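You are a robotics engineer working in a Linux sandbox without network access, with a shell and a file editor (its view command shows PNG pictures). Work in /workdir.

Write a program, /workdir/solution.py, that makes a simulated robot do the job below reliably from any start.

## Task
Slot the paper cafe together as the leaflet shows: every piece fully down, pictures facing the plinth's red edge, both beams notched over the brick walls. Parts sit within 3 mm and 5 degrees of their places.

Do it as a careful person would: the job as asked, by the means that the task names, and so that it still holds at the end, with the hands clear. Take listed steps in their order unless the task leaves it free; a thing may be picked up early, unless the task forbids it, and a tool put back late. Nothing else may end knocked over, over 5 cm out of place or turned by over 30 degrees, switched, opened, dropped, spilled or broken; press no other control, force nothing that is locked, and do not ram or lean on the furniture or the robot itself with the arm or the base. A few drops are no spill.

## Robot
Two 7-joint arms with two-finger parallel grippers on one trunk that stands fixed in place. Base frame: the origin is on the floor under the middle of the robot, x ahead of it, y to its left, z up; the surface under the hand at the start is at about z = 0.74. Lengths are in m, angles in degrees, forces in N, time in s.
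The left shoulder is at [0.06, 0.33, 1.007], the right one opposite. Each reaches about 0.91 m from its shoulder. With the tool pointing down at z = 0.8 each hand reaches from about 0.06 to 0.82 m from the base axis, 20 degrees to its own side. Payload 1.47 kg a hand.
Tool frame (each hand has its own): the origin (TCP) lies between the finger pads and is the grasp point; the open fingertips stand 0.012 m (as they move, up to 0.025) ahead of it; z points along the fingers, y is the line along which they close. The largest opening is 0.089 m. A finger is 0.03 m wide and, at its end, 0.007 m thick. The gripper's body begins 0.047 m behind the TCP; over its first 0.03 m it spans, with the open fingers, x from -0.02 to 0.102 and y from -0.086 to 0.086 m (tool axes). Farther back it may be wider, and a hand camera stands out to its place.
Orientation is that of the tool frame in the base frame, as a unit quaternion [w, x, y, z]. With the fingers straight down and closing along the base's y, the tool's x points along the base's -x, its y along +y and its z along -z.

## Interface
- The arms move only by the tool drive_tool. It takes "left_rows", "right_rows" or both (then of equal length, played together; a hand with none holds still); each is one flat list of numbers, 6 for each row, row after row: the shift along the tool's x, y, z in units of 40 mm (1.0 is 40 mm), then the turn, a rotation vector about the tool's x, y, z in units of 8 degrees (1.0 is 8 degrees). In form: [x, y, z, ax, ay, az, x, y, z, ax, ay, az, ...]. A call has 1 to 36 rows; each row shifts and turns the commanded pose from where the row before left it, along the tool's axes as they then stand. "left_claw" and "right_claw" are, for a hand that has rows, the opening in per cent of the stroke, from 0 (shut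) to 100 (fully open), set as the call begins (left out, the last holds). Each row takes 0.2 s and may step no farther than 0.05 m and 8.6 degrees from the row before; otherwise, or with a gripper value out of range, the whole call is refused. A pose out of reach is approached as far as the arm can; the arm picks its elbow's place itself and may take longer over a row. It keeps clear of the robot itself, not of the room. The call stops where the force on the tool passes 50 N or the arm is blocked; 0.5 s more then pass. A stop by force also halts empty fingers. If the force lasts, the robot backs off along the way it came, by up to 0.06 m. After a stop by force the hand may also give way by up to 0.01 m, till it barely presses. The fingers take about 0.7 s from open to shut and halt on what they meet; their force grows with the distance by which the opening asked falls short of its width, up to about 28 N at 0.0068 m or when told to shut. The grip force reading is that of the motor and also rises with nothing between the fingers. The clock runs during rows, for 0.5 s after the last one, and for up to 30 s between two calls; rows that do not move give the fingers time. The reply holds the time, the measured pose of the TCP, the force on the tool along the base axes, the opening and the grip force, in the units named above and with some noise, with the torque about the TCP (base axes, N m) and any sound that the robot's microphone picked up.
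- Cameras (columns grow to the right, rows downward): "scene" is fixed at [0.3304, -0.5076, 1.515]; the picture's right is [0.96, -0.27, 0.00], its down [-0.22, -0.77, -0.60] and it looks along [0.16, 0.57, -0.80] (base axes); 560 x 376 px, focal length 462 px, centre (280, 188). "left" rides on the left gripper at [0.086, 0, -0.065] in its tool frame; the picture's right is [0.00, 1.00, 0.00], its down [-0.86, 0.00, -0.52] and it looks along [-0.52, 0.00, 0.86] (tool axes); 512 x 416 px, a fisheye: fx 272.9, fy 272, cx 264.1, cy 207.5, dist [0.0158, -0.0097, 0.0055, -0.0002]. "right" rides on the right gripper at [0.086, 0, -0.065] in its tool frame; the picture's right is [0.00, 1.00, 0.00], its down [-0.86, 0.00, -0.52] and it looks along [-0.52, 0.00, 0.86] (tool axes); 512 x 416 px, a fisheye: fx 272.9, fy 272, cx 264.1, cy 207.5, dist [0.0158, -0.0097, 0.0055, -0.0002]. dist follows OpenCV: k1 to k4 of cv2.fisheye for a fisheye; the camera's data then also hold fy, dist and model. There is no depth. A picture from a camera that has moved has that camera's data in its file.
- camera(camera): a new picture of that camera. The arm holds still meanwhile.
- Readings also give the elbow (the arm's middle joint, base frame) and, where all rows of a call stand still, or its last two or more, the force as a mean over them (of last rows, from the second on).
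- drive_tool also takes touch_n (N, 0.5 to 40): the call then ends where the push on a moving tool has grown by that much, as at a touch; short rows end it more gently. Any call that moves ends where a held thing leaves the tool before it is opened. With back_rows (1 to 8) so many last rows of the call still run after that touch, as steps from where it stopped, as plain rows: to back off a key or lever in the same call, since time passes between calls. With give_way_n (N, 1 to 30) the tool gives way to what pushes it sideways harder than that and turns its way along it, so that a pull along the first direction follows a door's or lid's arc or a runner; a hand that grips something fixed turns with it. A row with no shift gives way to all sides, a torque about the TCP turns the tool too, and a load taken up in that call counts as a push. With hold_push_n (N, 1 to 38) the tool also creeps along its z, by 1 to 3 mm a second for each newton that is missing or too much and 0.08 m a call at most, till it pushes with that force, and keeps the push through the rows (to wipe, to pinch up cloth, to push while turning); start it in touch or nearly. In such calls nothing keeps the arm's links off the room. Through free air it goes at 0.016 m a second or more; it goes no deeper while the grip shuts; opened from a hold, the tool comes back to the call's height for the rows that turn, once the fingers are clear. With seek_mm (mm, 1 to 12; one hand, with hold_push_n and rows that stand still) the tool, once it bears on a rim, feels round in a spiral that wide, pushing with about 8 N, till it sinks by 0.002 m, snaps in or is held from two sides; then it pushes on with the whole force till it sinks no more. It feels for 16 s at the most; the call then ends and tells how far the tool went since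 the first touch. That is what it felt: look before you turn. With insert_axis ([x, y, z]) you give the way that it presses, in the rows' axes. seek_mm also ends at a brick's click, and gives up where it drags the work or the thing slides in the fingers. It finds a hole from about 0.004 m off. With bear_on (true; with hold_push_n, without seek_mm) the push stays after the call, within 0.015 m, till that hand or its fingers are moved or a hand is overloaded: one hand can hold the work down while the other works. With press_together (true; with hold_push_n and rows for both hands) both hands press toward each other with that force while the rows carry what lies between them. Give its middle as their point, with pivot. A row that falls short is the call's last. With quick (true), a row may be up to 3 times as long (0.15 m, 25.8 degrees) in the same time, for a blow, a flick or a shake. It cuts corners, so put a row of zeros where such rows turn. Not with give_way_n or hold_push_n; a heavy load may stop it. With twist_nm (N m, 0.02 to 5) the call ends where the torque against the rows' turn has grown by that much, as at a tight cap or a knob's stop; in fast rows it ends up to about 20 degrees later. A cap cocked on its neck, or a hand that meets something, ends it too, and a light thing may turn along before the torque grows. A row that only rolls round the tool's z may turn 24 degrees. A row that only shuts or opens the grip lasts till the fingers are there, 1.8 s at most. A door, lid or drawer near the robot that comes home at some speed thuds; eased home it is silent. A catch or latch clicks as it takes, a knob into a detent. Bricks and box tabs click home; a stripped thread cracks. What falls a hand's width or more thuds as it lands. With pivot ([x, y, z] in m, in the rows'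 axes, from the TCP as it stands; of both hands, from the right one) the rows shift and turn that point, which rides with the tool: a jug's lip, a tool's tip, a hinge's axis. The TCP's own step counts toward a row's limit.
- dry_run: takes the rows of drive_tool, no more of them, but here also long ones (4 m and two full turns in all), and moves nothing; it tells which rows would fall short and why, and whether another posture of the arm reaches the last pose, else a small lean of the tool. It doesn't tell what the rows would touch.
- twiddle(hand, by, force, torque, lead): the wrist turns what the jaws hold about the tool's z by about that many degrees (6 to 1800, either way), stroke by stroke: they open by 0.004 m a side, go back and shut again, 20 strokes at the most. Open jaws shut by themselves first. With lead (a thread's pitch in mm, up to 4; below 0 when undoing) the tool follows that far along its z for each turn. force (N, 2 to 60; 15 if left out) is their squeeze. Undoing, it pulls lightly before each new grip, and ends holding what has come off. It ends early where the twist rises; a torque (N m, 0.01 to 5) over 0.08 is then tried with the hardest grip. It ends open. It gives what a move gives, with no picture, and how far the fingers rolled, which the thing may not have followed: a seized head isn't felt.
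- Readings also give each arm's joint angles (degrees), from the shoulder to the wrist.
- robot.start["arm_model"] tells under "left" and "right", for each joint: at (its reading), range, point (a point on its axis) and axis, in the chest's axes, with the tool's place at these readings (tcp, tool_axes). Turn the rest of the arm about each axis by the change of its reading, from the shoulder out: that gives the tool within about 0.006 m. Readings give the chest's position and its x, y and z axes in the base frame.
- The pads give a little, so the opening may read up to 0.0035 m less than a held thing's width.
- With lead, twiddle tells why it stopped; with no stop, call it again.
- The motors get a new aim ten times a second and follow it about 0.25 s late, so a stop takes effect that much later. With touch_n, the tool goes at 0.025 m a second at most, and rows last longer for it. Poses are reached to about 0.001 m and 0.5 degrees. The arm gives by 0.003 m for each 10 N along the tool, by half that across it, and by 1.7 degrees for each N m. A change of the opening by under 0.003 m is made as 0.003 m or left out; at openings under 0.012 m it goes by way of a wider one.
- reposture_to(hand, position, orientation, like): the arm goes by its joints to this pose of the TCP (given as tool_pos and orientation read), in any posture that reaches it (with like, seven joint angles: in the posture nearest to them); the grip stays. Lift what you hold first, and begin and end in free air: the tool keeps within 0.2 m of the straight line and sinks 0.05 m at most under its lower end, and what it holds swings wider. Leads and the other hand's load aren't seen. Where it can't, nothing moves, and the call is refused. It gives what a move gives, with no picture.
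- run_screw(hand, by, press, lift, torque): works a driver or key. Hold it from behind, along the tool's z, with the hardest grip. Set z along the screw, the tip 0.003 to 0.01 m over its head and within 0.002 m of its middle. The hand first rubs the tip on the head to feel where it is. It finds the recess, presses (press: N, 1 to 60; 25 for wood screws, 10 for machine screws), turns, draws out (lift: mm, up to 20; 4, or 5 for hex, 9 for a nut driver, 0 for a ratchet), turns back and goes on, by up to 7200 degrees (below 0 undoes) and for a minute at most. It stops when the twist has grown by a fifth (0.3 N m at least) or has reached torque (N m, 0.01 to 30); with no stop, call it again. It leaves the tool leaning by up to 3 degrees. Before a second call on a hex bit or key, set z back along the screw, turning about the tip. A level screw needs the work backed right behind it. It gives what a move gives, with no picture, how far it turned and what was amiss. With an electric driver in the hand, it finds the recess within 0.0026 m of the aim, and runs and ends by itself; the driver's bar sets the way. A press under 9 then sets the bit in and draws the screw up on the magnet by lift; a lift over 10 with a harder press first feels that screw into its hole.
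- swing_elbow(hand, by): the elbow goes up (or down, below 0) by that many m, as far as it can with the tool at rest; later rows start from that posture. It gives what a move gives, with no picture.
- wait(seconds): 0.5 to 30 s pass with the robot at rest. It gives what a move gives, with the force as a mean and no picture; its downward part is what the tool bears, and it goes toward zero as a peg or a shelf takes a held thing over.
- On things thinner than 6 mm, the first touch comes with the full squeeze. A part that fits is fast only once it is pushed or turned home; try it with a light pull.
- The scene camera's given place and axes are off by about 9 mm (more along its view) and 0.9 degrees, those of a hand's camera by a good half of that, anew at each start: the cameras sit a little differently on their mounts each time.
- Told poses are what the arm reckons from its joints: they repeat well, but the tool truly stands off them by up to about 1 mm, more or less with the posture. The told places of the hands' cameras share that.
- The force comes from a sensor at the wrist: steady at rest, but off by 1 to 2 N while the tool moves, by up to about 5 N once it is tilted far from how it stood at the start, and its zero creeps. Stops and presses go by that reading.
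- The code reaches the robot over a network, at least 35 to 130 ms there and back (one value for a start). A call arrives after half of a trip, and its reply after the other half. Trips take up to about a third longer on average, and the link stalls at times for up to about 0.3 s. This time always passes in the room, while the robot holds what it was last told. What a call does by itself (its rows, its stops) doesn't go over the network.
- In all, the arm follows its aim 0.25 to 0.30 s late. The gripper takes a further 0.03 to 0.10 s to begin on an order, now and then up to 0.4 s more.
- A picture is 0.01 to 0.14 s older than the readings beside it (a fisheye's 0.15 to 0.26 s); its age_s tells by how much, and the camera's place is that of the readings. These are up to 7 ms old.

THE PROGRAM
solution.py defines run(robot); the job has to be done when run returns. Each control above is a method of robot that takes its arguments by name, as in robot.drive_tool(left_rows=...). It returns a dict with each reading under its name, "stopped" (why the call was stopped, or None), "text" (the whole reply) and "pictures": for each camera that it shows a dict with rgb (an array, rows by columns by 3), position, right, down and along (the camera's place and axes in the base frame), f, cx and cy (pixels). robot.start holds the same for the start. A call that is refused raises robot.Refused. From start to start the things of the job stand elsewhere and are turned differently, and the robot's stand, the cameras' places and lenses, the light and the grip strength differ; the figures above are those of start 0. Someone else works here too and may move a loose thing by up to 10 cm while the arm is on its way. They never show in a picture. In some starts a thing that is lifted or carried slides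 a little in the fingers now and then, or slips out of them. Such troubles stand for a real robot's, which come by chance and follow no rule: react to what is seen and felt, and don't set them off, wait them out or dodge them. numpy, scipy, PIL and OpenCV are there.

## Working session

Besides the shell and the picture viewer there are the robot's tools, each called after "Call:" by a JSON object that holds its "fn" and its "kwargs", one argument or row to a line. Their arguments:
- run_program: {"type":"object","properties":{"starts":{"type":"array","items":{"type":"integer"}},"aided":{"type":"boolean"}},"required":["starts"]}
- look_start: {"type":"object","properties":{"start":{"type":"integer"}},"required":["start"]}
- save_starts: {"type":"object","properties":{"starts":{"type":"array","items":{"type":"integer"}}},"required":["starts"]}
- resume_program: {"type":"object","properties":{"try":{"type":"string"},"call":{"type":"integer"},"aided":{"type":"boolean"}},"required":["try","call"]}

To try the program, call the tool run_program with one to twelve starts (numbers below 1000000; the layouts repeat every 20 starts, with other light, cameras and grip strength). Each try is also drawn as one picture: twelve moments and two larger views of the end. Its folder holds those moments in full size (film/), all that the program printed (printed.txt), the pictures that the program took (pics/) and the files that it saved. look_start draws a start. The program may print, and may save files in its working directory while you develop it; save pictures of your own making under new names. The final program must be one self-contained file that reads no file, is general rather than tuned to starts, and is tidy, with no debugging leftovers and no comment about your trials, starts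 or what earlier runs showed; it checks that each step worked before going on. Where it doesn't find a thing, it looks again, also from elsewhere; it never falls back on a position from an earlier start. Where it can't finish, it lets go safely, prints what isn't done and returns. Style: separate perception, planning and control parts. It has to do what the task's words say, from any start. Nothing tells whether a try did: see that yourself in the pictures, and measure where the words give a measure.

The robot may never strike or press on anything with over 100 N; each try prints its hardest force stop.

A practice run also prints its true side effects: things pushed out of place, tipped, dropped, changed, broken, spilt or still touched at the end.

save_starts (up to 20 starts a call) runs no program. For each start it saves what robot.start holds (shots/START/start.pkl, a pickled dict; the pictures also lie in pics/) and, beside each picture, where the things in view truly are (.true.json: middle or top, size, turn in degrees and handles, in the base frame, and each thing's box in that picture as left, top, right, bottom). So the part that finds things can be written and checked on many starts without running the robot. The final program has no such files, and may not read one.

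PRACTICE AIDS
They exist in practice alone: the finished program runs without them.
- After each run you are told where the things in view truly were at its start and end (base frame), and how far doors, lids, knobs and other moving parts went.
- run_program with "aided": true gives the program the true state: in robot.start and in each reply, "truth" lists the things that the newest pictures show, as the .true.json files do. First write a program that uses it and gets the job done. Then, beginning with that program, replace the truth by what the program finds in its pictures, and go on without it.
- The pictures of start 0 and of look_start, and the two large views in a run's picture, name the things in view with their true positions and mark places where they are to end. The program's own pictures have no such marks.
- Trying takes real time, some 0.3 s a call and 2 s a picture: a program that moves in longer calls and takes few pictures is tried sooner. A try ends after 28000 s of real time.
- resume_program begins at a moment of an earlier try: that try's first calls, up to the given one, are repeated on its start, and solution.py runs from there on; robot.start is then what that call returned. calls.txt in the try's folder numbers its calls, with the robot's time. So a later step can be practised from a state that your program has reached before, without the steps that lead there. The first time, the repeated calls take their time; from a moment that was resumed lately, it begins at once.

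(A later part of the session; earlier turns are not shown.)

```bash
cd /workdir; cat -n src/4_*.py | sed -n 1,270p
```

```text
     1	
     2	
     3	# ---------------------------------------------------------------------------------------------
     4	# Planning: the robot's shape and reach, paths, viewpoints and grasps
     5	# ---------------------------------------------------------------------------------------------
     6	
     7	FULL_GAP, HANDOVER_GAP, FORWARD_GAP, GRASP_GAP, RELEASE_GAP, PAD = 89, 24, 21, 18, 12, 15.3
     8	UPPER_ARM, FOREARM, WRIST_OFFSET, HAND_LENGTH = 297, 351, 76, 247
     9	SAG, LIFT, HOVER, STANDOFF, PUSH_GAP = 26, 42, 32, 80, 3
    10	DETOUR = 14  # the cost of a grasp that only serves to lay a piece down elsewhere
    11	
    12	
    13	def fingertip(gap):
    14	    """How far the fingertips stand ahead of the tool's origin: they swing on an arc as they open."""
    15	    return np.sqrt(50 ** 2 - ((gap - FORWARD_GAP) / 2) ** 2) - 24.8
    16	
    17	
    18	PALM = [box((-36, 40), (-52, 52), (-155, -47)), box((-58, -30), (-21, 21), (-122, -80)),
    19	        box((74, 114), (-21, 21), (-100, -60)), box((38, 95), (-10, 10), (-132, -88)),
    20	        box((-48, 48), (-48, 48), (-290, -155))]
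    21	SLEEVE = [box((-48, 48), (-48, 48), (-FOREARM, 40))]
    22	
    23	
    24	def finger_solids(sweep=0):
    25	    """The finger on the tool's y side, about the middle of its pad's tip, with the room that it sweeps inwards."""
    26	    return [box((-PAD, PAD), (-sweep, thick), (-back, -front))
    27	            for thick, front, back in ((7, 0, 12), (12, 12, 42), (20, 42, 47), (31, 47, 54), (47, 54, 85))]
    28	
    29	
    30	def finger_poses(gap, shut_to):
    31	    """Both fingers at a gap, as far forward as they come while they shut to a smaller one."""
    32	    pose = shift(y=gap / 2, z=fingertip(np.clip(FORWARD_GAP, shut_to, gap)))
    33	    return pose, spin(z=180) @ pose
    34	
    35	
    36	def hand_solids(gap, shut_to=None):
    37	    shut_to = gap if shut_to is None else shut_to
    38	    finger = finger_solids((gap - shut_to) / 2)
    39	    return [solid for pose in finger_poses(gap, shut_to) for solid in moved(pose, finger)] + PALM
    40	
    41	
    42	def hand_room(tools, gap, shut_to, obstacles):
    43	    """The room round hands that each have a pose and a gap of their own, up to 4 mm."""
    44	    parts = [(tools @ pose, finger_solids()) for pose in finger_poses(gap, shut_to)] + [(tools, PALM)]
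    45	    room = np.full(len(tools), 4.0)
    46	    for poses, solids in parts:
    47	        free = room > 0
    48	        room[free] = np.minimum(room[free], gaps(poses[free], solids, obstacles, 4).min((1, 2), initial=4))
    49	    return room
    50	
    51	
    52	def forearm(shoulder, tools):
    53	    """The forearm's pose (at the wrist, z away from the raised elbow) and how far the arm is stretched."""
    54	    axis = tools[..., :3, 2]
    55	    above_hand, elbow = tools[..., :3, 3] - HAND_LENGTH * axis, shoulder + 200 * UP
    56	    for _ in range(2):
    57	        wrist = above_hand - WRIST_OFFSET * unit(across(above_hand - elbow, axis))
    58	        stretch, span = norm(wrist - shoulder, axis=-1, keepdims=True), unit(wrist - shoulder)
    59	        along = np.clip((stretch ** 2 + UPPER_ARM ** 2 - FOREARM ** 2) / (2 * stretch), -UPPER_ARM, UPPER_ARM)
    60	        elbow = shoulder + span * along + unit(across(UP, span)) * np.sqrt(UPPER_ARM ** 2 - along ** 2)
    61	    return frame(wrist, swing_to(UP, unit(wrist - elbow))), stretch[..., 0]
    62	
    63	
    64	def strain(shoulder, tools, spare=1):
    65	    """How awkward tool poses are for an arm: infinite beyond its limits, less some room to spare."""
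    66	    pose, stretch = forearm(shoulder, tools)
    67	    x, y, z = np.moveaxis((pose[..., None, :3, 2] @ tools[..., :3, :3])[..., 0, :], -1, 0)
    68	    roll_room, bend = np.degrees(abs(np.arctan2(y, -x))), np.degrees(np.arccos(np.clip(z, -1, 1)))
    69	    tilt = np.degrees(np.arccos(np.clip(-tools[..., 2, 2], -1, 1)))
    70	    possible = ((stretch < 642 - 8 * spare) & (stretch > 170 + 20 * spare) & (roll_room > 8 + 10 * spare)
    71	                & (bend > 12 + 8 * spare) & (bend < 150 - 10 * spare) & (tilt < 105))
    72	    crossing = np.maximum(abs(tools[..., 1, 3] - shoulder[1]) - 300, 0)
    73	    cost = (tilt / 45) ** 2 + np.maximum(stretch - 570, 0) / 80 + np.maximum(40 - roll_room, 0) / 50 + crossing / 300
    74	    return np.where(possible, cost, np.inf)
    75	
    76	
    77	def within_reach(shoulder, tool):
    78	    """The pose, drawn towards the shoulder as far as that is needed."""
    79	    towards = unit(across(shoulder - tool[:3, 3], UP))
    80	    poses = frame(np.arange(0, 200, 8)[:, None] * towards) @ tool
    81	    return poses[np.argmax(forearm(shoulder, poses)[1] < 630)]
    82	
    83	
    84	def glide(shoulder, waypoints, step, turn):
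    85	    """Poses along waypoints, the first left out. The hand never rolls through the stop of its last joint."""
    86	    tools = np.array(waypoints)
    87	    swing = swing_to(-UP, tools[:, :3, 2])
    88	    camera_side = (frame(turn=-swing) @ tools)[:, :2, 0]
    89	    elbow_side = (frame(turn=-swing) @ forearm(shoulder, tools)[0])[:, :2, 2]
    90	    stop = np.degrees(np.arctan2(elbow_side[:, 1], elbow_side[:, 0]))
    91	    yaw = stop + (np.degrees(np.arctan2(-camera_side[:, 1], -camera_side[:, 0])) - stop) % 360
    92	    states, legs = np.column_stack([tools[:, :3, 3], swing, yaw]), []
    93	    for start, end, length in zip(states, states[1:], np.broadcast_to(step, len(states) - 1)):
    94	        change = end - start
    95	        count = int(max(norm(change[:3]) / length, (norm(change[3:6]) + abs(change[6])) / turn)) + 1
    96	        leg = np.linspace(start, end, count + 1)[1:]
    97	        legs.append(nudge(leg[:, :6]) @ spin(z=leg[:, 6]) @ DOWN)
    98	    return legs
    99	
   100	
   101	# tool: its pose on the piece as it closes; grip: the same once closed; gap and width: the opening before and
   102	# after; bite: how far the fingers overlap the piece; pitch: how far they turn it; lever: how far it reaches out
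   103	Grasp = namedtuple('Grasp', 'tool grip gap width bite pitch lever cost')
   104	
   105	
   106	def face_grasps(art, angles, pitches):
   107	    """Grasps by the two faces, from some angles round the outline. Pitched ones scoop under an edge."""
   108	    points, grasps = art.points[::7, :2], []
   109	    for angle in angles:
   110	        inward = -vector(np.sin(np.radians(angle)), np.cos(np.radians(angle)))
   111	        sideways = vector(inward[1], -inward[0])
   112	        deep, wide = points @ inward, (points - points.mean(0) * (0, 1)) @ sideways
   113	        for offset in np.arange(-96, 97, 6 if art.width < 100 else 12):
   114	            band = deep[abs(wide - offset) < PAD - 1]
   115	            if not wide.min() + 4 < offset < wide.max() - 4:
   116	                continue
   117	            spot = inward * band.min() + sideways * (offset + points.mean(0)[1] * sideways[1])
   118	            edge = frame((*spot, 0), (0, 0, 180 - angle)) @ spin(x=-90)
   119	            for bite, pitch, roll in itertools.product((6, 9, *range(13, 38, 4)), pitches, (0, 180)):
   120	                area = (band < band.min() + bite).sum() * 7 / art.SCALE ** 2
   121	                if area > max(100, 9 * bite) and (not pitch or bite in (6, 9, 13)):
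   122	                    slope, lever = np.radians(pitch), deep.max() - band.min()
   123	                    gap = GRASP_GAP + 4 * round(bite * np.tan(abs(slope)) / 4)
   124	                    aside = np.sign(pitch) * (gap - THICKNESS * np.cos(slope)) / 2
   125	                    cost = 10 / np.sqrt(bite) + 25 / np.sqrt(area) + abs(pitch) / 15 + abs(offset) / 25
   126	                    grasps.append((edge, roll, aside, gap, bite, pitch, lever, cost))
   127	    edge, roll, aside, gap, bite, pitch, lever, cost = map(np.array, zip(*grasps))
   128	    rolled, ahead = edge @ spin(z=roll), bite - fingertip(gap)
   129	    return Grasp(rolled @ spin(x=pitch) @ shift(y=aside, z=ahead), rolled @ shift(z=ahead),
   130	                 gap, np.full(len(gap), THICKNESS), bite, pitch, lever, cost)
   131	
   132	
   133	def edge_grasps(art, pose, count=30000):
   134	    """Pinches across two opposite edges of a cutout at a pose: square to its face, or more or less from above."""
   135	    def often_zero(spread):
   136	        return RANDOM.normal(0, spread, count) * (RANDOM.random(count) < 0.6)
   137	
   138	    anchor, (roll, margin) = RANDOM.integers(len(art.outline), size=count), RANDOM.choice((0, 1), (2, count))
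   139	    heading, face = 5 * np.round(art.outward[anchor] / 5), shift(z=THICKNESS / 2 * np.sign(pose[2, 2]))
   140	    square = face @ frame(art.outline[anchor], vector(0, 0, heading - 90)) @ spin(y=180 * (pose[2, 2] > 0))
   141	    ahead, aside, below = -(pose @ square)[:, 2, :3].T
   142	    lean = (np.degrees(np.arctan2(ahead, below)) + often_zero(25)) * (RANDOM.random(count) < 0.8)
   143	    tip = np.clip(often_zero(12) - np.degrees(np.arcsin(aside)) * RANDOM.random(count), -30, 30)
   144	    tips = square @ spin(x=tip) @ spin(y=lean) @ shift(RANDOM.uniform(-13, 13, count), 0, 1.2 + abs(often_zero(8)))
   145	    x, y, z = np.moveaxis(carry(np.float32(inv(tips) @ face), np.float32(art.outline)), -1, 0)
   146	    along = carry(np.float32(inv(square)), np.float32(art.outline))[..., 0]
   147	    facing = np.cos(np.radians(np.float32(art.outward - heading[:, None])))
   148	    covered, nearby, sides = (abs(x) < PAD - 1) & (z < -1), (abs(x) < PAD + 2) & (z < 2), []
   149	    for side in (1, -1):
   150	        outermost = (side * y).max(-1, where=covered, initial=-999)
   151	        touching = covered & (side * y > outermost[:, None] - 0.8) & (side * facing > 0.93)
   152	        touching &= (side * y).max(-1, where=nearby, initial=-999)[:, None] < outermost[:, None] + 1.5
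   153	        sides.append([outermost, *(values.max(-1, where=touching, initial=-999) for values in (-z, along, -along))])
   154	    (high, low), bites, ends, starts = np.moveaxis(sides, 0, 1)
   155	    bite, contact, margin = bites.min(0), ends.min(0) + starts.min(0), 2.5 + 3.5 * margin
   156	    width = np.clip(high + low + THICKNESS * np.sin(np.radians(abs(tip))), 0, FULL_GAP)
   157	    tool = tips @ shift(0, (high - low) / 2, -fingertip(width)) @ spin(z=180 * roll)
   158	    off_centre = abs(carry(inv(square), art.balance)[:, 0, 0] - (ends.min(0) - starts.min(0)) / 2)
   159	    cost = (3 + 2 / np.sqrt(np.clip(bite, 1, 7)) + 12 / (np.maximum(contact, 0) + 5) + 5 / margin + width / 80
   160	            + off_centre * (0.03 + art.width * art.height / 1e5) + abs(tip) / 20 + abs(lean) / 40)
   161	    grasps = Grasp(tool, tool, np.minimum(width + 2 * margin, FULL_GAP), width, bite, 0 * bite, abs(along).max(-1), cost)
   162	    return pick_out(grasps, (width > 10) & (width < FULL_GAP - 6) & (bite > 1) & (contact > -0.1 * width))
   163	
   164	
   165	def pick_out(grasps, index):
   166	    return Grasp(*(field[index] for field in grasps))
   167	
   168	
   169	def cheapest(costs, most=None):
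   170	    """The indices of the finite costs, the lowest first."""
   171	    return np.argsort(costs)[:np.isfinite(costs).sum()][:most]
   172	
   173	
   174	def batches(costs, size):
   175	    order = cheapest(costs)
   176	    return [order[first:first + size] for first in range(0, len(order), size)]
   177	
   178	
   179	def approach(tools, grasps):
   180	    """The poses from which a hand closes in on grasps: one well back, one just outside the piece's edge."""
   181	    entry = tools @ along_piece(grasps, -grasps.bite - 5)
   182	    return entry @ shift(z=-np.maximum(20 - grasps.bite, 7)), entry
   183	
   184	
   185	def along_piece(grasps, distance):
   186	    """A tool's shift towards the middle of the piece that it is to take."""
   187	    slope = np.radians(grasps.pitch)
   188	    return shift(y=distance * np.sin(slope), z=distance * np.cos(slope))
   189	
   190	
   191	def scoop(tool, grasp):
   192	    """Tool poses that tip a piece up about its far edge until it lies along the fingers."""
   193	    angles = np.radians(grasp.pitch) * np.array([1, 0.75, 0.5, 0.25, 0])
   194	    y, z = np.sin(angles[0]) - np.sin(angles), np.cos(angles[0]) - np.cos(angles)
   195	    return tool @ shift(y=grasp.lever * y[1:], z=grasp.lever * z[1:])
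   196	
   197	
   198	class Scene:
   199	    """All that is known to stand on the table."""
   200	
   201	    def __init__(self):
   202	        self.pieces = cafe_pieces()
   203	        self.kit = kit_solids(self.pieces)
   204	        self.unsurveyed = [box((x - 10, x + 10), (y - half, y + half), (BOARD_TOP, 100)) for x, y, half in RAILS]
   205	
   206	    def others(self, but):
   207	        return [piece for piece in self.pieces if piece is not but and piece.pose is not None]
   208	
   209	    def missing(self):
   210	        return [piece for piece in self.pieces if piece.pose is None]
   211	
   212	    def piece_solids(self, but=None):
   213	        return [solid for piece in self.others(but) for solid in moved(piece.pose, piece.art.solids)]
   214	
   215	    def solids(self, but=None):
   216	        return [TABLE, *self.kit, *self.piece_solids(but)]
   217	
   218	    def obstacles(self, but=None):
   219	        return [*self.solids(but), LEAFLET, *self.unsurveyed]
   220	
   221	    def drawn(self, but=None):
   222	        return [*self.kit, *(moved(piece.pose, [piece.art.drawn])[0] for piece in self.others(but))]
   223	
   224	
   225	def load_solids(arm):
   226	    return moved(inv(arm.grip), arm.held.art.solids) if arm.held else []
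   227	
   228	
   229	def arm_solids(shoulder, tool, hand):
   230	    return moved(tool, hand) + moved(forearm(shoulder, tool)[0], SLEEVE)
   231	
   232	
   233	class Planner:
   234	    """Plans for arms in a scene. It reads the arms' state and moves nothing."""
   235	
   236	    def __init__(self, scene):
   237	        self.scene, self.grasp_sets = scene, {}
   238	
   239	    def room(self, arm, tools, movers, mind_other=True):
   240	        """For each tool pose, how much room each part has beyond its margin from each obstacle."""
   241	        rooms = [gaps(tools, movers, [*self.scene.obstacles(), *arm.columns], 8) - 5]
   242	        if mind_other:
   243	            other = arm.other
   244	            parts = arm_solids(other.shoulder, other.pose, hand_solids(other.gap) + load_solids(other))
   245	            rooms += [gaps(tools, movers, parts, 24) - 20, gaps(forearm(arm.shoulder, tools)[0], SLEEVE, parts, 24) - 20]
   246	        return np.concatenate([room.reshape(len(tools), -1) for room in rooms], 1)
   247	
   248	    def routes(self, arm, goal, gap):
   249	        """Free ways to a goal, the lowest first. A carried piece is given room to sag in the fingers."""
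   250	        start, load = arm.pose, load_solids(arm)
   251	        sagged = [solid for part in (0.5, 1) for solid in moved(frame(-start[2, :3] * SAG * part), load)]
   252	        movers = hand_solids(max(gap, arm.gap), min(gap, arm.gap)) + load + sagged
   253	        if self.room(arm, goal[None], hand_solids(gap) + load).min() < -19:
   254	            return
   255	        allowed = np.minimum(self.room(arm, np.array([start, goal]), movers).min(0), 0) - 0.5
   256	        for way in self.ways(arm, start, goal):
   257	            way = [pose for before, pose in zip([start, *way], way) if pose is goal or sum(apart(before, pose)) > 1]
   258	            tools = np.concatenate(glide(arm.shoulder, [start, *way], 8, 4))
   259	            if np.isfinite(strain(arm.shoulder, tools[2:], 0)).all() and (self.room(arm, tools, movers) > allowed).all():
   260	                yield way
   261	
   262	    @staticmethod
   263	    def ways(arm, start, goal):
   264	        def lifted(pose, height):
   265	            return within_reach(arm.shoulder, shift(z=max(height - pose[2, 3], 0)) @ pose)
   266	
   267	        yield [goal]
   268	        yield [goal @ shift(z=-STANDOFF), goal]
   269	        for rise in (0, 15, 35, 60, 90, 130):
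   270	            height = max(start[2, 3], goal[2, 3]) + rise
```

```bash
cd /workdir; cat -n src/4_*.py | sed -n 271,520p
```

```text
   271	            first, last = lifted(start, height), lifted(goal, height)
   272	            low = lifted(start, start[2, 3] + 12)
   273	            for lane in goal[0, 3] + np.array([0, -20, 20, -45, 45] if arm.held else []):
   274	                entry = frame((lane - goal[0, 3], start[1, 3] - goal[1, 3], 0)) @ last
   275	                yield [first, within_reach(arm.shoulder, entry), shift(x=lane - goal[0, 3]) @ last, last, goal]
   276	            yield [first, last, goal]
   277	            yield [low, first, last, goal]
   278	        yield [start @ shift(z=-STANDOFF), goal @ shift(z=-STANDOFF), goal]
   279	        for last in (lifted(goal, 200), goal @ shift(z=-STANDOFF)):
   280	            yield [lifted(start, 200), arm.home, last, goal]
   281	
   282	    def viewpoints(self, arm, points, faces, distance, gap, near=None, earlier=(), but=None):
   283	        """Tool poses from which the arm's camera sees the points, and the plinth if it can; the best first.
   284	        Faces are the directions that the points are best seen from; earlier cameras are kept away from."""
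   285	        count, middle, near = 8000, points.mean(0), arm.pose if near is None else near
   286	        turns = frame(turn=RANDOM.normal(size=(count, 3)) * (22, 22, 0)) @ spin(z=RANDOM.uniform(0, 360, count))
   287	        sight = unit(vector(*RANDOM.uniform(-0.5, 0.5, (2, count)), 1)) * RANDOM.uniform(*distance, (count, 1))
   288	        tools = turns @ DOWN
   289	        tools[:, :3, 3] = middle - (tools @ arm.mount @ frame(sight))[:, :3, 3]
   290	        tools[0] = arm.pose
   291	        cameras = (tools @ arm.mount)[:, :3, 3]
   292	        bearing, away = unit(cameras - middle), norm(cameras - middle, axis=-1)
   293	        quality = ((1 + (bearing @ np.transpose(faces)).max(-1)) / 2) ** 3 * np.minimum(distance[0] / away, 1)
   294	        for camera in earlier:
   295	            quality *= np.minimum(norm(bearing - unit(camera - middle), axis=-1) / 0.8, 1)
   296	        travel, turn = apart(near, tools)
   297	        cost = 0.12 * strain(arm.shoulder, tools) + travel / 2000 + turn / 1200
   298	        roomy, free = moved(np.eye(4), hand_solids(gap, 0) + load_solids(arm), 5), []
   299	        for batch in batches(cost - quality, 400):
   300	            free += list(batch[self.room(arm, tools[batch], roomy).min(-1) > 0])
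   301	            if len(free) > 150:
   302	                break
   303	        if not free:
   304	            return []
   305	        tools, hand = tools[free], hand_solids(gap) + load_solids(arm)
   306	        blocking = self.scene.solids(but) + moved(arm.other.pose, hand_solids(arm.other.gap), 2)
   307	        corners = vector(*combinations(range(-3, 5), range(-5, 6, 2)), 0.1) * SQUARE
   308	        seen, chequer = (visible(arm.mount, tools, spots, hand, blocking) for spots in (points, corners))
   309	        share = seen.mean(-1) / max(seen.mean(-1).max(), 0.05)
   310	        chequer &= unit(cameras[free, None] - corners)[..., 2] > 0.45
   311	        bonus = np.minimum(chequer.sum(-1) / 16, 1) * (0.3 if norm(middle[:2]) < 130 else 0.1)
   312	        return tools[np.argsort(cost[free] - quality[free] * share ** 2 - bonus)][:20]
   313	
   314	    def grasps_of(self, art, pose=None):
   315	        """The grasps that can seat a cutout or, given its pose, all those that can pick it up."""
   316	        def fitting(grasps):
   317	            return pick_out(grasps, gaps(grasps.grip, PALM, art.solids, 5).min((1, 2)) > 4)
   318	
   319	        if art not in self.grasp_sets:
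   320	            self.grasp_sets[art] = [fitting(face_grasps(art, angles, pitches)) for angles, pitches in (
   321	                (range(-30, 31, 10), [0]), (range(0, 360, 15), (0, 15, -15, 28, -28, 38, -38, 48, -48)))]
   322	        seating, every = self.grasp_sets[art]
   323	        return seating if pose is None else Grasp(*map(np.concatenate, zip(every, fitting(edge_grasps(art, pose)))))
   324	
   325	    def seating(self, arm, piece, grips, margin=1.5):
   326	        """For each grip: the cost of seating the piece with it (infinite if that can't be done), and the seat.
   327	        No other piece may be in the way of the fingers, nor come between them."""
   328	        costs, hand = np.full((len(piece.seats), len(grips)), np.inf), hand_solids(RELEASE_GAP, -RELEASE_GAP)
   329	        for cost, seat in zip(costs, piece.seats):
   330	            tools = seat @ grips
   331	            high = shift(z=piece.depth + HOVER) @ tools
   332	            cost[:] = np.maximum(strain(arm.shoulder, tools), strain(arm.shoulder, high))
   333	            cost += 1.5 * (seat is not piece.seat and not piece.art.tab)
   334	            cost += np.where((abs(grips[:, 2, 1]) > 0.99) & (grips[:, 1, 2] < -0.7), 0, np.inf)
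   335	            cost += np.maximum(abs((grips @ shift(z=12))[:, 0, 3]) - max(piece.art.tab / 2, 12), 0) / 8
   336	            index = np.nonzero(np.isfinite(cost))[0]
   337	            for pose in (tools, tools @ shift(z=-25), high):
   338	                if len(index):
   339	                    room = gaps(pose[index], hand, self.scene.obstacles(piece), 4).min((1, 2))
   340	                    cost[index] += np.where(room > margin, (4 - room) / 8, np.inf)
   341	        return costs.min(0), np.array(piece.seats)[costs.argmin(0)]
   342	
   343	    def reaching(self, arm, piece, pose, grasps):
   344	        """For each grasp: the cost of taking the piece at a pose with it, infinite if the hand doesn't fit."""
   345	        tools, obstacles = pose @ grasps.tool, self.scene.obstacles(piece)
   346	        (before, entry), after = approach(tools, grasps), shift(z=LIFT) @ tools
   347	        cost = np.max([strain(arm.shoulder, poses) for poses in (tools, before, after)], 0)
   348	        for poses, gap in ((tools, grasps.gap), (tools, grasps.width), (entry, grasps.gap), (before, grasps.gap),
   349	                           (before @ shift(z=-STANDOFF / 2), grasps.gap), (after, grasps.width)):
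   350	            free = np.isfinite(cost)
   351	            room = hand_room(poses[free], gap[free], grasps.width[free], obstacles)
   352	            cost[free] += np.where(room > 0.2, (4 - room) / 8, np.inf)
   353	        return cost
   354	
   355	    def takeovers(self, taker, piece, grips, widths, margin, most):
   356	        """Up to so many grasps that can seat a piece, and their costs for each grip of the hand that gives it."""
   357	        grasps = self.grasps_of(piece.art)
   358	        cost = grasps.cost + self.seating(taker, piece, grasps.grip)[0]
   359	        index = RANDOM.permutation(np.nonzero(np.isfinite(cost))[0])
   360	        index = index[np.argsort(grasps.bite[index] > 17, kind='stable')][:most]
   361	        swept = [Solid(shift(z=-STANDOFF / 2) @ solid.pose, solid.half + (0, 0, STANDOFF / 2))
   362	                 for solid in hand_solids(HANDOVER_GAP, THICKNESS)]
   363	        givers = (inv(grasps.tool[index]) @ grips[:, None]).reshape(-1, 4, 4)
   364	        shut, room = np.repeat(widths, len(index)), np.full(len(givers), 4.0)
   365	        for gap in (shut, np.minimum(shut + RELEASE_GAP, FULL_GAP)):
   366	            free = room > margin
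   367	            room[free] = np.minimum(room[free], hand_room(givers[free], gap[free], shut[free], swept))
   368	        crowding = np.where(room > margin, (4 - room) / 2, np.inf).reshape(len(grips), len(index))
   369	        return pick_out(grasps, index), cost[index] + crowding
   370	
   371	    def takeover(self, giver):
   372	        """The grasps with which the other hand can take over the piece that a hand holds, the best first."""
   373	        grasps, (cost,) = self.takeovers(giver.other, giver.held, giver.grip[None], [giver.gap], 1, 2000)
   374	        return pick_out(grasps._replace(cost=cost), cheapest(cost))
   375	
   376	    def grasp(self, arms, piece):
   377	        """The best arm and grasp for a piece: one that can seat it, else one to hand it over or to move it with."""
   378	        options = []
   379	        for direct in (True, False):
   380	            grasps = self.grasps_of(piece.art, None if direct else piece.pose)
   381	            for arm in arms:
   382	                options += itertools.islice(self.grasp_options(arm, piece, grasps, direct), 8)
   383	            if options and min(option[0] for option in options) < 9:
   384	                break
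   385	        return min(options, key=lambda option: option[0])[1:] if options else None
   386	
   387	    def grasp_options(self, arm, piece, grasps, direct):
   388	        """Possible grasps with their costs, roughly the best first. Those like one that has failed cost more."""
   389	        tools, best = piece.pose @ grasps.tool, np.inf
   390	        own_cost = grasps.cost + strain(arm.shoulder, tools)
   391	        for failed in piece.failed_grasps:
   392	            distance, angle = apart(failed, tools)
   393	            own_cost += 3 * np.exp(-distance / 25 - angle / 30)
   394	        for index in batches(own_cost, 600):
   395	            if own_cost[index[0]] + 5 * (not direct) > best:
   396	                return
   397	            cost = own_cost[index] + self.reaching(arm, piece, piece.pose, pick_out(grasps, index))
   398	            kept = cheapest(cost)[::1 if direct else 1 + np.isfinite(cost).sum() // 50]
   399	            batch, cost = pick_out(grasps, index[kept]), cost[kept]
   400	            onward, seats = self.seating(arm, piece, batch.grip)
   401	            onward += apart(piece.pose @ batch.grip, seats @ batch.grip)[1] / 400
   402	            if not direct:
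   403	                takeovers = self.takeovers(arm.other, piece, batch.grip, batch.width, 3.5, 80)[1]
   404	                onward = np.minimum(onward, 2 + takeovers.min(-1, initial=DETOUR))
   405	            for i in cheapest(cost + onward, 1):
   406	                best = min(best, cost[i] + onward[i])
   407	                yield cost[i] + onward[i], arm, pick_out(batch, i)
   408	
   409	    def pushes(self, arm, piece, count=8000):
   410	        """Ways to push a lying piece along with the shut fingertips, which may rake it with the hand leaning ahead.
   411	        For each: its cost, the tool's first pose, the tool's step and the piece's, which may be uphill.
   412	        Those that keep the piece on the board cost less."""
   413	        rim, obstacles = carry(piece.pose, piece.art.outline), self.scene.obstacles(piece)
   414	        heading, aside, length, rake = RANDOM.uniform((0, -20, 5, -30), (360, 20, 50, 40), (count, 4)).T
   415	        lines = frame(carry(piece.pose, piece.art.balance)[0], vector(0, 0, heading)) @ shift(y=aside)
   416	        (broadside, roll), rake = RANDOM.integers(2, size=(2, count)), np.maximum(rake, 0)
   417	        (ahead, wide), (x, y, z) = np.where(broadside, [[7], [PAD]], [[PAD], [7]]), carry(inv(lines), rim).T
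   418	        first = np.where(abs(y) < wide + 2, x, np.inf).argmin(0), np.arange(count)
   419	        edges = lines @ shift(x[first] - PUSH_GAP - rake / 20, 0, z[first] - 0.8) @ spin(y=rake)
   420	        tools = edges @ shift(x=-ahead, z=fingertip(0)) @ spin(z=90 * broadside + 180 * roll) @ DOWN
   421	        steps, slides = lines[:, :3, 0] * (length[:, None] + PUSH_GAP), lines[:, :3, 0] * length[:, None]
   422	        slides[:, 2] = np.clip(across(slides, piece.pose[:3, 2])[:, 2], 0, 12)
   423	        cost = np.where(abs(y[first]) < wide - 2, np.maximum(abs(y[first] + aside) - 3, 0) / 5, np.inf)
   424	        cost += np.maximum(abs(rim.mean(0) + slides)[:, :2] - (130, 300), 0).sum(-1) / 5
   425	        raised = rim[::3] + 2 * UP
   426	        least = np.minimum(distance_to(obstacles, raised), 1.5) - 0.7
   427	        for part in np.linspace(0, 1, 12):
   428	            free = np.isfinite(cost)
   429	            poses, points = frame(part * steps[free]) @ tools[free], raised + part * slides[free, None]
   430	            fits = (hand_room(poses, 0, 0, obstacles) > 0.2) & (distance_to(obstacles, points) > least).all(-1)
   431	            cost[free] += np.where(fits, strain(arm.shoulder, poses) / 12, np.inf)
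   432	        best = cheapest(cost - length / 15 + RANDOM.uniform(0, 4, count), 50)
   433	        return zip(cost[best], tools[best], steps[best], slides[best])
   434	
   435	    def push(self, arms, piece):
   436	        """The arm, its first pose and its step, for a push to where the piece can be picked up, or else far."""
   437	        normal, rim = piece.pose[:3, 2] * np.sign(piece.pose[2, 2]), carry(piece.pose, piece.art.rim)
   438	        foot = rim[rim[:, 2].argmin()]
   439	        flat = frame(foot, swing_to(normal, UP)) @ frame(-foot) @ piece.pose
   440	        grasps, options = self.grasps_of(piece.art, flat), []
   441	        for arm in arms:
   442	            order = cheapest(grasps.cost + strain(arm.shoulder, flat @ grasps.tool))
   443	            handy = pick_out(grasps, order[::1 + len(order) // 3000])
   444	            for cost, tool, step, slide in self.pushes(arm, piece):
   445	                fallen = frame(slide * (1, 1, 0)) @ flat
   446	                falls = distance_to(self.scene.solids(piece), carry(fallen, piece.art.rim)).min() > 0
   447	                taking = handy.cost + self.reaching(arm, piece, fallen if falls else frame(slide) @ piece.pose, handy)
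   448	                options.append((cost + min(taking.min(initial=np.inf), 25 - norm(step) / 10), arm, tool, step))
   449	        return min(options, key=lambda option: option[0])[1:] if options else None
   450	
   451	    def resting_places(self, arm, count=6000):
   452	        """Tool poses that lay the arm's load as flat as can be on an open part of the board, the best first.
   453	        A wall is too wide to be pinched, so it is laid on the rails, where a finger can get under it."""
   454	        art, obstacles = arm.held.art, self.scene.obstacles()
   455	        floor = BOARD_TOP if min(art.width, art.height) < FULL_GAP else RAIL_TOP
   456	        tools = frame(turn=RANDOM.normal(size=(count, 3)) * (30, 30, 0)) @ spin(z=RANDOM.uniform(0, 360, count)) @ DOWN
   457	        loads, spots = tools @ inv(arm.grip), vector(*RANDOM.uniform((-115, -280), (90, 280), (count, 2)).T, floor)
   458	        rims = carry(loads, art.rim)
   459	        lowest = np.minimum(rims[..., 2].min(1) - THICKNESS, -fingertip(arm.gap) - 6)
   460	        offsets = spots - vector(*rims.mean(1)[:, :2].T, lowest)
   461	        tools, footprints = frame(offsets) @ tools, (rims + offsets[:, None]) * (1, 1, 0) + (0, 0, floor + 4)
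   462	        beside = [solid for solid in obstacles if carry(solid.pose, [solid.half, -solid.half])[:, 2].max() > floor + 4]
   463	        cost = strain(arm.shoulder, tools) / 3 + 6 * (1 - abs(loads[:, 2, 2]))
   464	        cost -= np.minimum(distance_to(beside, footprints).min(-1), 25) / 5
   465	        for index in batches(cost, 300):
   466	            fits = hand_room(tools[index], min(arm.gap + 12, FULL_GAP), arm.gap, obstacles) > 1
   467	            yield from tools[index[fits]]
   468	
   469	    def meetings(self, giver, taker):
   470	        """Pairs of tool poses at which one hand can take a piece over from the other, the best first."""
   471	        count, piece = 12000, giver.held
   472	        grasps = self.takeover(giver)
   473	        if not len(grasps.cost):
   474	            return
   475	        grasps = pick_out(grasps, np.minimum(RANDOM.geometric(0.12, count), len(grasps.cost)) - 1)
   476	        between = (giver.shoulder + taker.shoulder) / 2 * (1, 1, 0)
   477	        middles = between + RANDOM.uniform((270, -130, 60), (480, 130, 220), (count, 3))
   478	        poses = frame(middles, Rotation.random(count, RANDOM).as_rotvec(degrees=True)) @ inv(piece.art.centre)
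   479	        gives, takes = poses @ giver.grip, poses @ grasps.tool
   480	        spread = (forearm(giver.shoulder, gives)[0] - forearm(taker.shoulder, takes)[0])[:, 1, 3] * giver.side
   481	        cost = grasps.cost + np.maximum(250 - spread, 0) / 60 + middles[:, 2] / 150
   482	        for arm, tools in ((giver, gives), (taker, takes)):
   483	            cost += np.maximum(strain(arm.shoulder, tools, 2.5), strain(arm.shoulder, tools @ shift(z=-STANDOFF), 1))
   484	        cost += apart(giver.pose, gives)[1] / 200
   485	        for i in cheapest(cost, 150):
   486	            holding, taking = hand_solids(giver.gap) + load_solids(giver), hand_solids(HANDOVER_GAP)
   487	            if (self.room(giver, gives[i, None], moved(np.eye(4), holding, 20), False).min() > 0
   488	                    and self.room(taker, takes[i, None], moved(np.eye(4), taking, 15), False).min() > 0
   489	                    and gaps(np.eye(4)[None], arm_solids(giver.shoulder, gives[i], PALM[-1:]),
   490	                             arm_solids(taker.shoulder, takes[i], PALM[-1:])).min() > 35):
   491	                yield gives[i], takes[i]
   492	
   493	
   494	def visible(mount, tools, points, hand, blocking):
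   495	    """Which points the camera on a hand sees from each tool pose."""
   496	    x, y, z = np.moveaxis(carry(inv(tools @ mount), points), -1, 0)
   497	    seen = (np.hypot(x, y) < 1.15 * z) & (abs(y) < 0.8 * z)
   498	    for solids, origins, spots in ((hand, mount[:3, 3], carry(inv(tools), points)),
   499	                                   (blocking, (tools @ mount)[:, None, :3, 3], points)):
   500	        rays, distance = unit(spots - origins), norm(spots - origins, axis=-1)
   501	        for solid in solids:
   502	            seen &= strike(solid, origins, rays)[0] > distance - 2
   503	    return seen
   504	
   505	
   506	def next_poke(misses):
   507	    """Where (along and across a slot) to try next: the spot most likely to fit, given where it didn't."""
   508	    play, spots = np.array([1.3, 0.4]), vector(*combinations(np.arange(-2, 2.1, 0.25), np.arange(-4, 4.1, 0.4)))
   509	    odds = np.exp(-0.5 * norm(spots / (0.65, 1.5), axis=-1) ** 2)
   510	
   511	    def fits(at):
   512	        return np.prod(1 / (1 + np.exp((abs(spots - at) - 1) / 0.2)), -1)
   513	
   514	    for miss in misses:
   515	        odds *= 1 - 0.9 * fits(miss / play)
   516	    return max(spots, key=lambda spot: odds @ fits(spot)) * play
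```

```bash
cd /workdir; cat -n src/5_*.py
```

```text
     1	
     2	
     3	# ---------------------------------------------------------------------------------------------
     4	# Control: one arm's moves, each checked against its readings
     5	# ---------------------------------------------------------------------------------------------
     6	
     7	CLEAR_HEIGHT, ARM_ERROR = 230, np.array([0.8, 0.8, 0.8, 0.3, 0.3, 0.3])
     8	POSTURE = [0, -30, 0, 135, 0, 70, -130]
     9	
    10	
    11	class Setback(Exception):
    12	    """A step did not work. What is known of the scene has been updated, and the job can go on."""
    13	
    14	
    15	class Shortfall(Setback):
    16	    """An arm met nothing, but did not get where it was sent."""
    17	
    18	
    19	class Brush(Setback):
    20	    """Empty fingers lost touch with something, which the robot takes for a dropped load."""
    21	
    22	
    23	class Arm:
    24	    """An arm with its hand and camera. Poses are in the kit's frame, as this arm's own camera finds it."""
    25	
    26	    def __init__(self, robot, name, readings):
    27	        self.robot, self.name, self.readings = robot, name, readings
    28	        self.side = 1 if name == 'left' else -1
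    29	        self.other, self.held, self.grip, self.width = None, None, None, 0
    30	        self.kit, self.chest = np.eye(4), frame(np.multiply(readings['chest position'], 1000))
    31	        self.mount = inv(self.measured()) @ View(robot.start['pictures'][name]).told
    32	        self.take_bearings()
    33	
    34	    def read(self, key):
    35	        return np.array(self.readings[f'{self.name}_{key}'], float)
    36	
    37	    def measured(self):
    38	        turn = Rotation.from_quat(np.roll(self.read('orientation'), -1)).as_rotvec(degrees=True)
    39	        return frame(1000 * self.read('tool_pos'), turn)
    40	
    41	    def take_bearings(self):
    42	        """Rows count from the commanded pose, which isn't told: aim is an estimate of it, doubt its variance."""
    43	        self.aim, self.doubt = self.measured(), 1.0
    44	
    45	    def follow_kit(self, seen):
    46	        """Takes over a sighting of the kit. What this arm's own errors can't explain holds for the other arm too."""
    47	        change = six_of(seen) * (1, 1, 1, 0, 0, 1)
    48	        excess = (change - np.clip(change, -ARM_ERROR, ARM_ERROR)) * (1, 1, 0, 0, 0, 1)
    49	        self.kit, self.other.kit = self.kit @ nudge(change), self.other.kit @ nudge(excess)
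    50	
    51	    @property
    52	    def pose(self):
    53	        return inv(self.kit) @ self.measured()
    54	
    55	    @property
    56	    def gap(self):
    57	        return 1000 * float(self.read('finger_gap'))
    58	
    59	    @property
    60	    def load(self):
    61	        """The pose of the piece in the hand."""
    62	        return self.pose @ inv(self.grip)
    63	
    64	    @property
    65	    def pinching(self):
    66	        """Whether the piece in the hand is held by its edges."""
    67	        return self.width > 2 * THICKNESS
    68	
    69	    @property
    70	    def shoulder(self):
    71	        return (inv(self.kit) @ self.chest @ shift(60, 330 * self.side))[:3, 3]
    72	
    73	    @property
    74	    def home(self):
    75	        return inv(self.kit) @ self.chest @ frame((310, 370 * self.side, 30), (0, 0, 30 * self.side)) @ DOWN
    76	
    77	    @property
    78	    def columns(self):
    79	        return moved(inv(self.kit) @ self.chest, [box((-20, 140), (250 * side, 410 * side), (-300, 100)) for side in (1, -1)])
    80	
    81	    def rows(self, waypoints, step, turn=8.3, pause=1):
    82	        at, rows = inv(self.kit) @ self.aim, []
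    83	        for leg in glide(self.shoulder, [at, *waypoints], step, turn):
    84	            steps = six_of(inv(np.concatenate([at[None], leg[:-1]])) @ leg) / (40, 40, 40, 8, 8, 8)
    85	            rows, at = [*rows, *steps, *np.zeros((pause, 6))], leg[-1]
    86	        return rows
    87	
    88	    def can_follow(self, waypoints):
    89	        try:
    90	            reply = self.robot.dry_run(**{f'{self.name}_rows': np.ravel(self.rows(waypoints, 150, 40, 0)).tolist()})
    91	        except self.robot.Refused:
    92	            return False
    93	        return 'fall short' not in reply['text']
    94	
    95	    def play(self, rows, gap=None, touch=None):
    96	        """Plays rows. Returns whether they ended at a touch; raises Setback at any other stop that matters."""
    97	        claw = None if gap is None else min(100 * gap / FULL_GAP, 100)
    98	        options = {name: value for name, value in ((f'{self.name}_claw', claw), ('touch_n', touch)) if value is not None}
    99	        for first in range(0, len(rows), 36):
   100	            options[f'{self.name}_rows'] = np.ravel(rows[first:first + 36]).tolist()
   101	            before = self.gap
   102	            self.readings.update(self.robot.drive_tool(**options))
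   103	            stopped = self.readings['stopped'] or ''
   104	            if stopped:
   105	                self.take_bearings()
   106	            if self.held and (self.gap < max(1.2, before - 6) or 'left the tool' in stopped):
   107	                self.check_load()
   108	            if 'left the tool' in stopped:
   109	                raise Brush(f'the {self.name} fingers brushed something')
   110	            if stopped and not (touch and 'was asked' in stopped):
   111	                raise Setback(f'the {self.name} arm was stopped: {stopped}')
   112	            if stopped:
   113	                return True
   114	        return False
   115	
   116	    def check_load(self):
   117	        """Lets the fingers settle after they have lost their hold, and tells what has become of the piece."""
   118	        self.readings.update(self.robot.wait(seconds=0.7))
   119	        self.take_bearings()
   120	        if self.gap > 1.8:
   121	            raise Setback('it has turned in the fingers')
   122	        self.held.lose(self.load)
   123	        self.held = None
   124	        raise Setback('it slipped out of the fingers')
   125	
   126	    def drive(self, waypoints, step=45, gap=None, touch=None, pressing=False):
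   127	        """Goes through waypoints and makes sure that it has arrived. Returns whether it stopped at a touch."""
   128	        if self.play(self.rows(waypoints, step, pause=0 if touch else 1), gap, touch):
   129	            return True
   130	        goal, before = self.kit @ waypoints[-1], self.aim
   131	        distance, angle = apart(goal, self.measured())
   132	        self.aim = goal
   133	        if distance > (8 if pressing else 3) or angle > 3:
   134	            self.take_bearings()
   135	            raise Shortfall(f'the {self.name} arm fell short of its goal')
   136	        if not pressing:
   137	            self.doubt += (apart(before, goal)[0] / 150) ** 2
   138	            trust = self.doubt / (self.doubt + 1)
   139	            self.aim = goal @ nudge(trust * six_of(inv(goal) @ self.measured()))
   140	            self.doubt *= 1 - trust
   141	        return False
   142	
   143	    def step_by(self, offset, step, **options):
   144	        return self.drive([frame(offset) @ inv(self.kit) @ self.aim], step, **options)
   145	
   146	    def set_gap(self, gap):
   147	        try:
   148	            self.play(np.zeros((4, 6)), gap)
   149	        except Brush:
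   150	            self.play(np.zeros((3, 6)), gap)
   151	
   152	    def close_in(self, tool, grasp):
   153	        """Brings the open fingers round a piece, gently. Returns whether they got there."""
   154	        if grasp.width > THICKNESS:
   155	            return self.feel_down(tool, grasp)
   156	        if grasp.pitch:
   157	            return self.scoop_up(tool, grasp)
   158	        return not self.drive([tool], 5, touch=6) or apart(tool, self.pose)[0] < max(2, grasp.bite / 3)
   159	
   160	    def feel_down(self, tool, grasp):
   161	        """Sets the fingertips beside a flat piece, so that they just skim what it lies on as they shut."""
   162	        advance = fingertip(max(grasp.width, min(grasp.gap, FORWARD_GAP))) - fingertip(grasp.gap)
   163	        path = tool @ shift(z=np.array([-5, advance + 3]))
   164	        if self.drive(list(path), (4, 1.3), touch=4, pressing=True) and advance > 1.2:
   165	            self.step_by((0.7 - advance) * tool[:3, 2], 2, pressing=True)
   166	        return (inv(tool) @ self.pose)[2, 3] > -grasp.bite - 1.5
   167	
   168	    def push(self, tool, step):
   169	        """Sets the shut fingertips down beside a piece, just clear of what it lies on, and pushes it along."""
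   170	        touched = self.drive(list(shift(z=np.array([5, -2.5])) @ tool), (5, 1.3), touch=3, pressing=True)
   171	        self.step_by((0, 0, 0.8 if touched else 2), 2, pressing=True)
   172	        self.step_by(step, 3, touch=4, pressing=True)
   173	        self.drive([frame(-PUSH_GAP * unit(step)) @ self.pose, shift(z=HOVER) @ self.pose], 10)
   174	
   175	    def scoop_up(self, tool, grasp):
   176	        """Slides one finger under an edge, clamps the edge, and tips the piece up until it lies along the fingers."""
   177	        entry = approach(tool, grasp)[1]
   178	        if self.drive([entry], 2, touch=4, pressing=True):
   179	            if apart(entry, self.pose)[0] > 4:
   180	                return False
   181	            self.step_by(-tool[:3, 2], 2, pressing=True)
   182	        self.drive([self.pose @ along_piece(grasp, grasp.bite + 8)], 2, touch=4, pressing=True)
   183	        self.set_gap(0)
   184	        if self.gap < 1.8:
   185	            return False
   186	        self.drive(list(scoop(self.pose, grasp)), 6)
   187	        return True
   188	
   189	    def close_on(self, piece, grip, width):
   190	        self.set_gap(0)
   191	        if not max(1.8, width - 6) < self.gap < 1.06 * width + 2:
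   192	            return False
   193	        self.held, self.grip, self.width, piece.pose = piece, grip, self.gap, None
   194	        return True
   195	
   196	    def release(self, gap):
   197	        self.held = None
   198	        self.set_gap(gap)
   199	
   200	    def wound_up(self):
   201	        return (abs(self.read('joint angles') - POSTURE)[[0, 2, 4]] > 50).any()
   202	
   203	    def rise(self):
   204	        """Goes straight up until it is clear of all that stands on the table."""
   205	        self.play(self.rows([shift(z=max(CLEAR_HEIGHT - self.pose[2, 3], 0)) @ self.pose], 15))
   206	        self.take_bearings()
   207	        if self.pose[2, 3] < CLEAR_HEIGHT - 40:
   208	            raise Setback(f'the {self.name} arm cannot rise')
   209	
   210	    def unfold(self):
   211	        """Goes home by its joints, into the elbow-up posture that the planner assumes."""
   212	        home = self.kit @ self.home
   213	        self.readings.update(self.robot.reposture_to(
   214	            hand=self.name, position=(home[:3, 3] / 1000).tolist(), like=POSTURE,
   215	            orientation=np.roll(Rotation.from_matrix(home[:3, :3]).as_quat(), 1).tolist()))
   216	        self.take_bearings()
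   217	
   218	    def view(self):
   219	        view = View(self.robot.camera(camera=self.name)['pictures'][self.name])
   220	        view.pose = self.pose @ self.mount
   221	        return view
   222	
   223	    def lower(self, seat, path, step, touch):
   224	        """Takes the held piece through poses relative to its seat, until it touches. Returns where its foot is."""
   225	        self.drive(list(seat @ np.array(path) @ self.grip), step, touch=touch, pressing=True)
   226	        return (inv(seat) @ self.load)[:3, 3]
   227	
   228	    def insert(self, seat):
   229	        """Feels the held piece's tab into its slot. Returns whether it has gone down."""
   230	        misses = []
   231	        for _ in range(5):
   232	            along, over = next_poke(misses)
   233	            above, inside, beyond = shift(along, np.array([TAB_DEPTH + 4, 6, -5]), over)
   234	            if misses:
   235	                self.drive([seat @ above @ self.grip], 10)
   236	            foot = self.lower(seat, [above, inside, beyond], (5, 1.3, 2), 4.5)
   237	            if 2 < foot[1] < TAB_DEPTH - 3:
   238	                foot = self.lower(seat, [beyond], 1.3, 7)
   239	            if not 4.5 < foot[1] < TAB_DEPTH + 3:
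   240	                return -3.5 < foot[1] < 4.5
   241	            misses.append(foot[[0, 2]])
   242	        return False
   243	
   244	    def straddle(self, seat, tops):
   245	        """Notches the held beam over two walls whose tops stand off along it. The first wall is caught with the
   246	        beam tilted and drawn into line with the second; then both are stood upright. Returns whether it is down."""
   247	        (first, second), tilt = tops, spin(z=-3)
   248	        path = [shift(first, 2 * NOTCH_DEPTH + 7) @ tilt, shift(first, 8.5) @ tilt, shift(second, 8.5) @ tilt,
   249	                shift(second, 4), shift(0, 3), shift(0, -5)]
   250	        foot = self.lower(seat, path, (5, 2, 2, 1.3, 1.5, 1.5), 3.5)
   251	        if 2 < foot[1] < 4.5 or abs(foot[0]) > 1 and foot[1] < 4.5:
   252	            foot = self.lower(seat, [shift(0, foot[1]), path[-1]], 1.3, 6)
   253	        return -3.5 < foot[1] < 4.5
```

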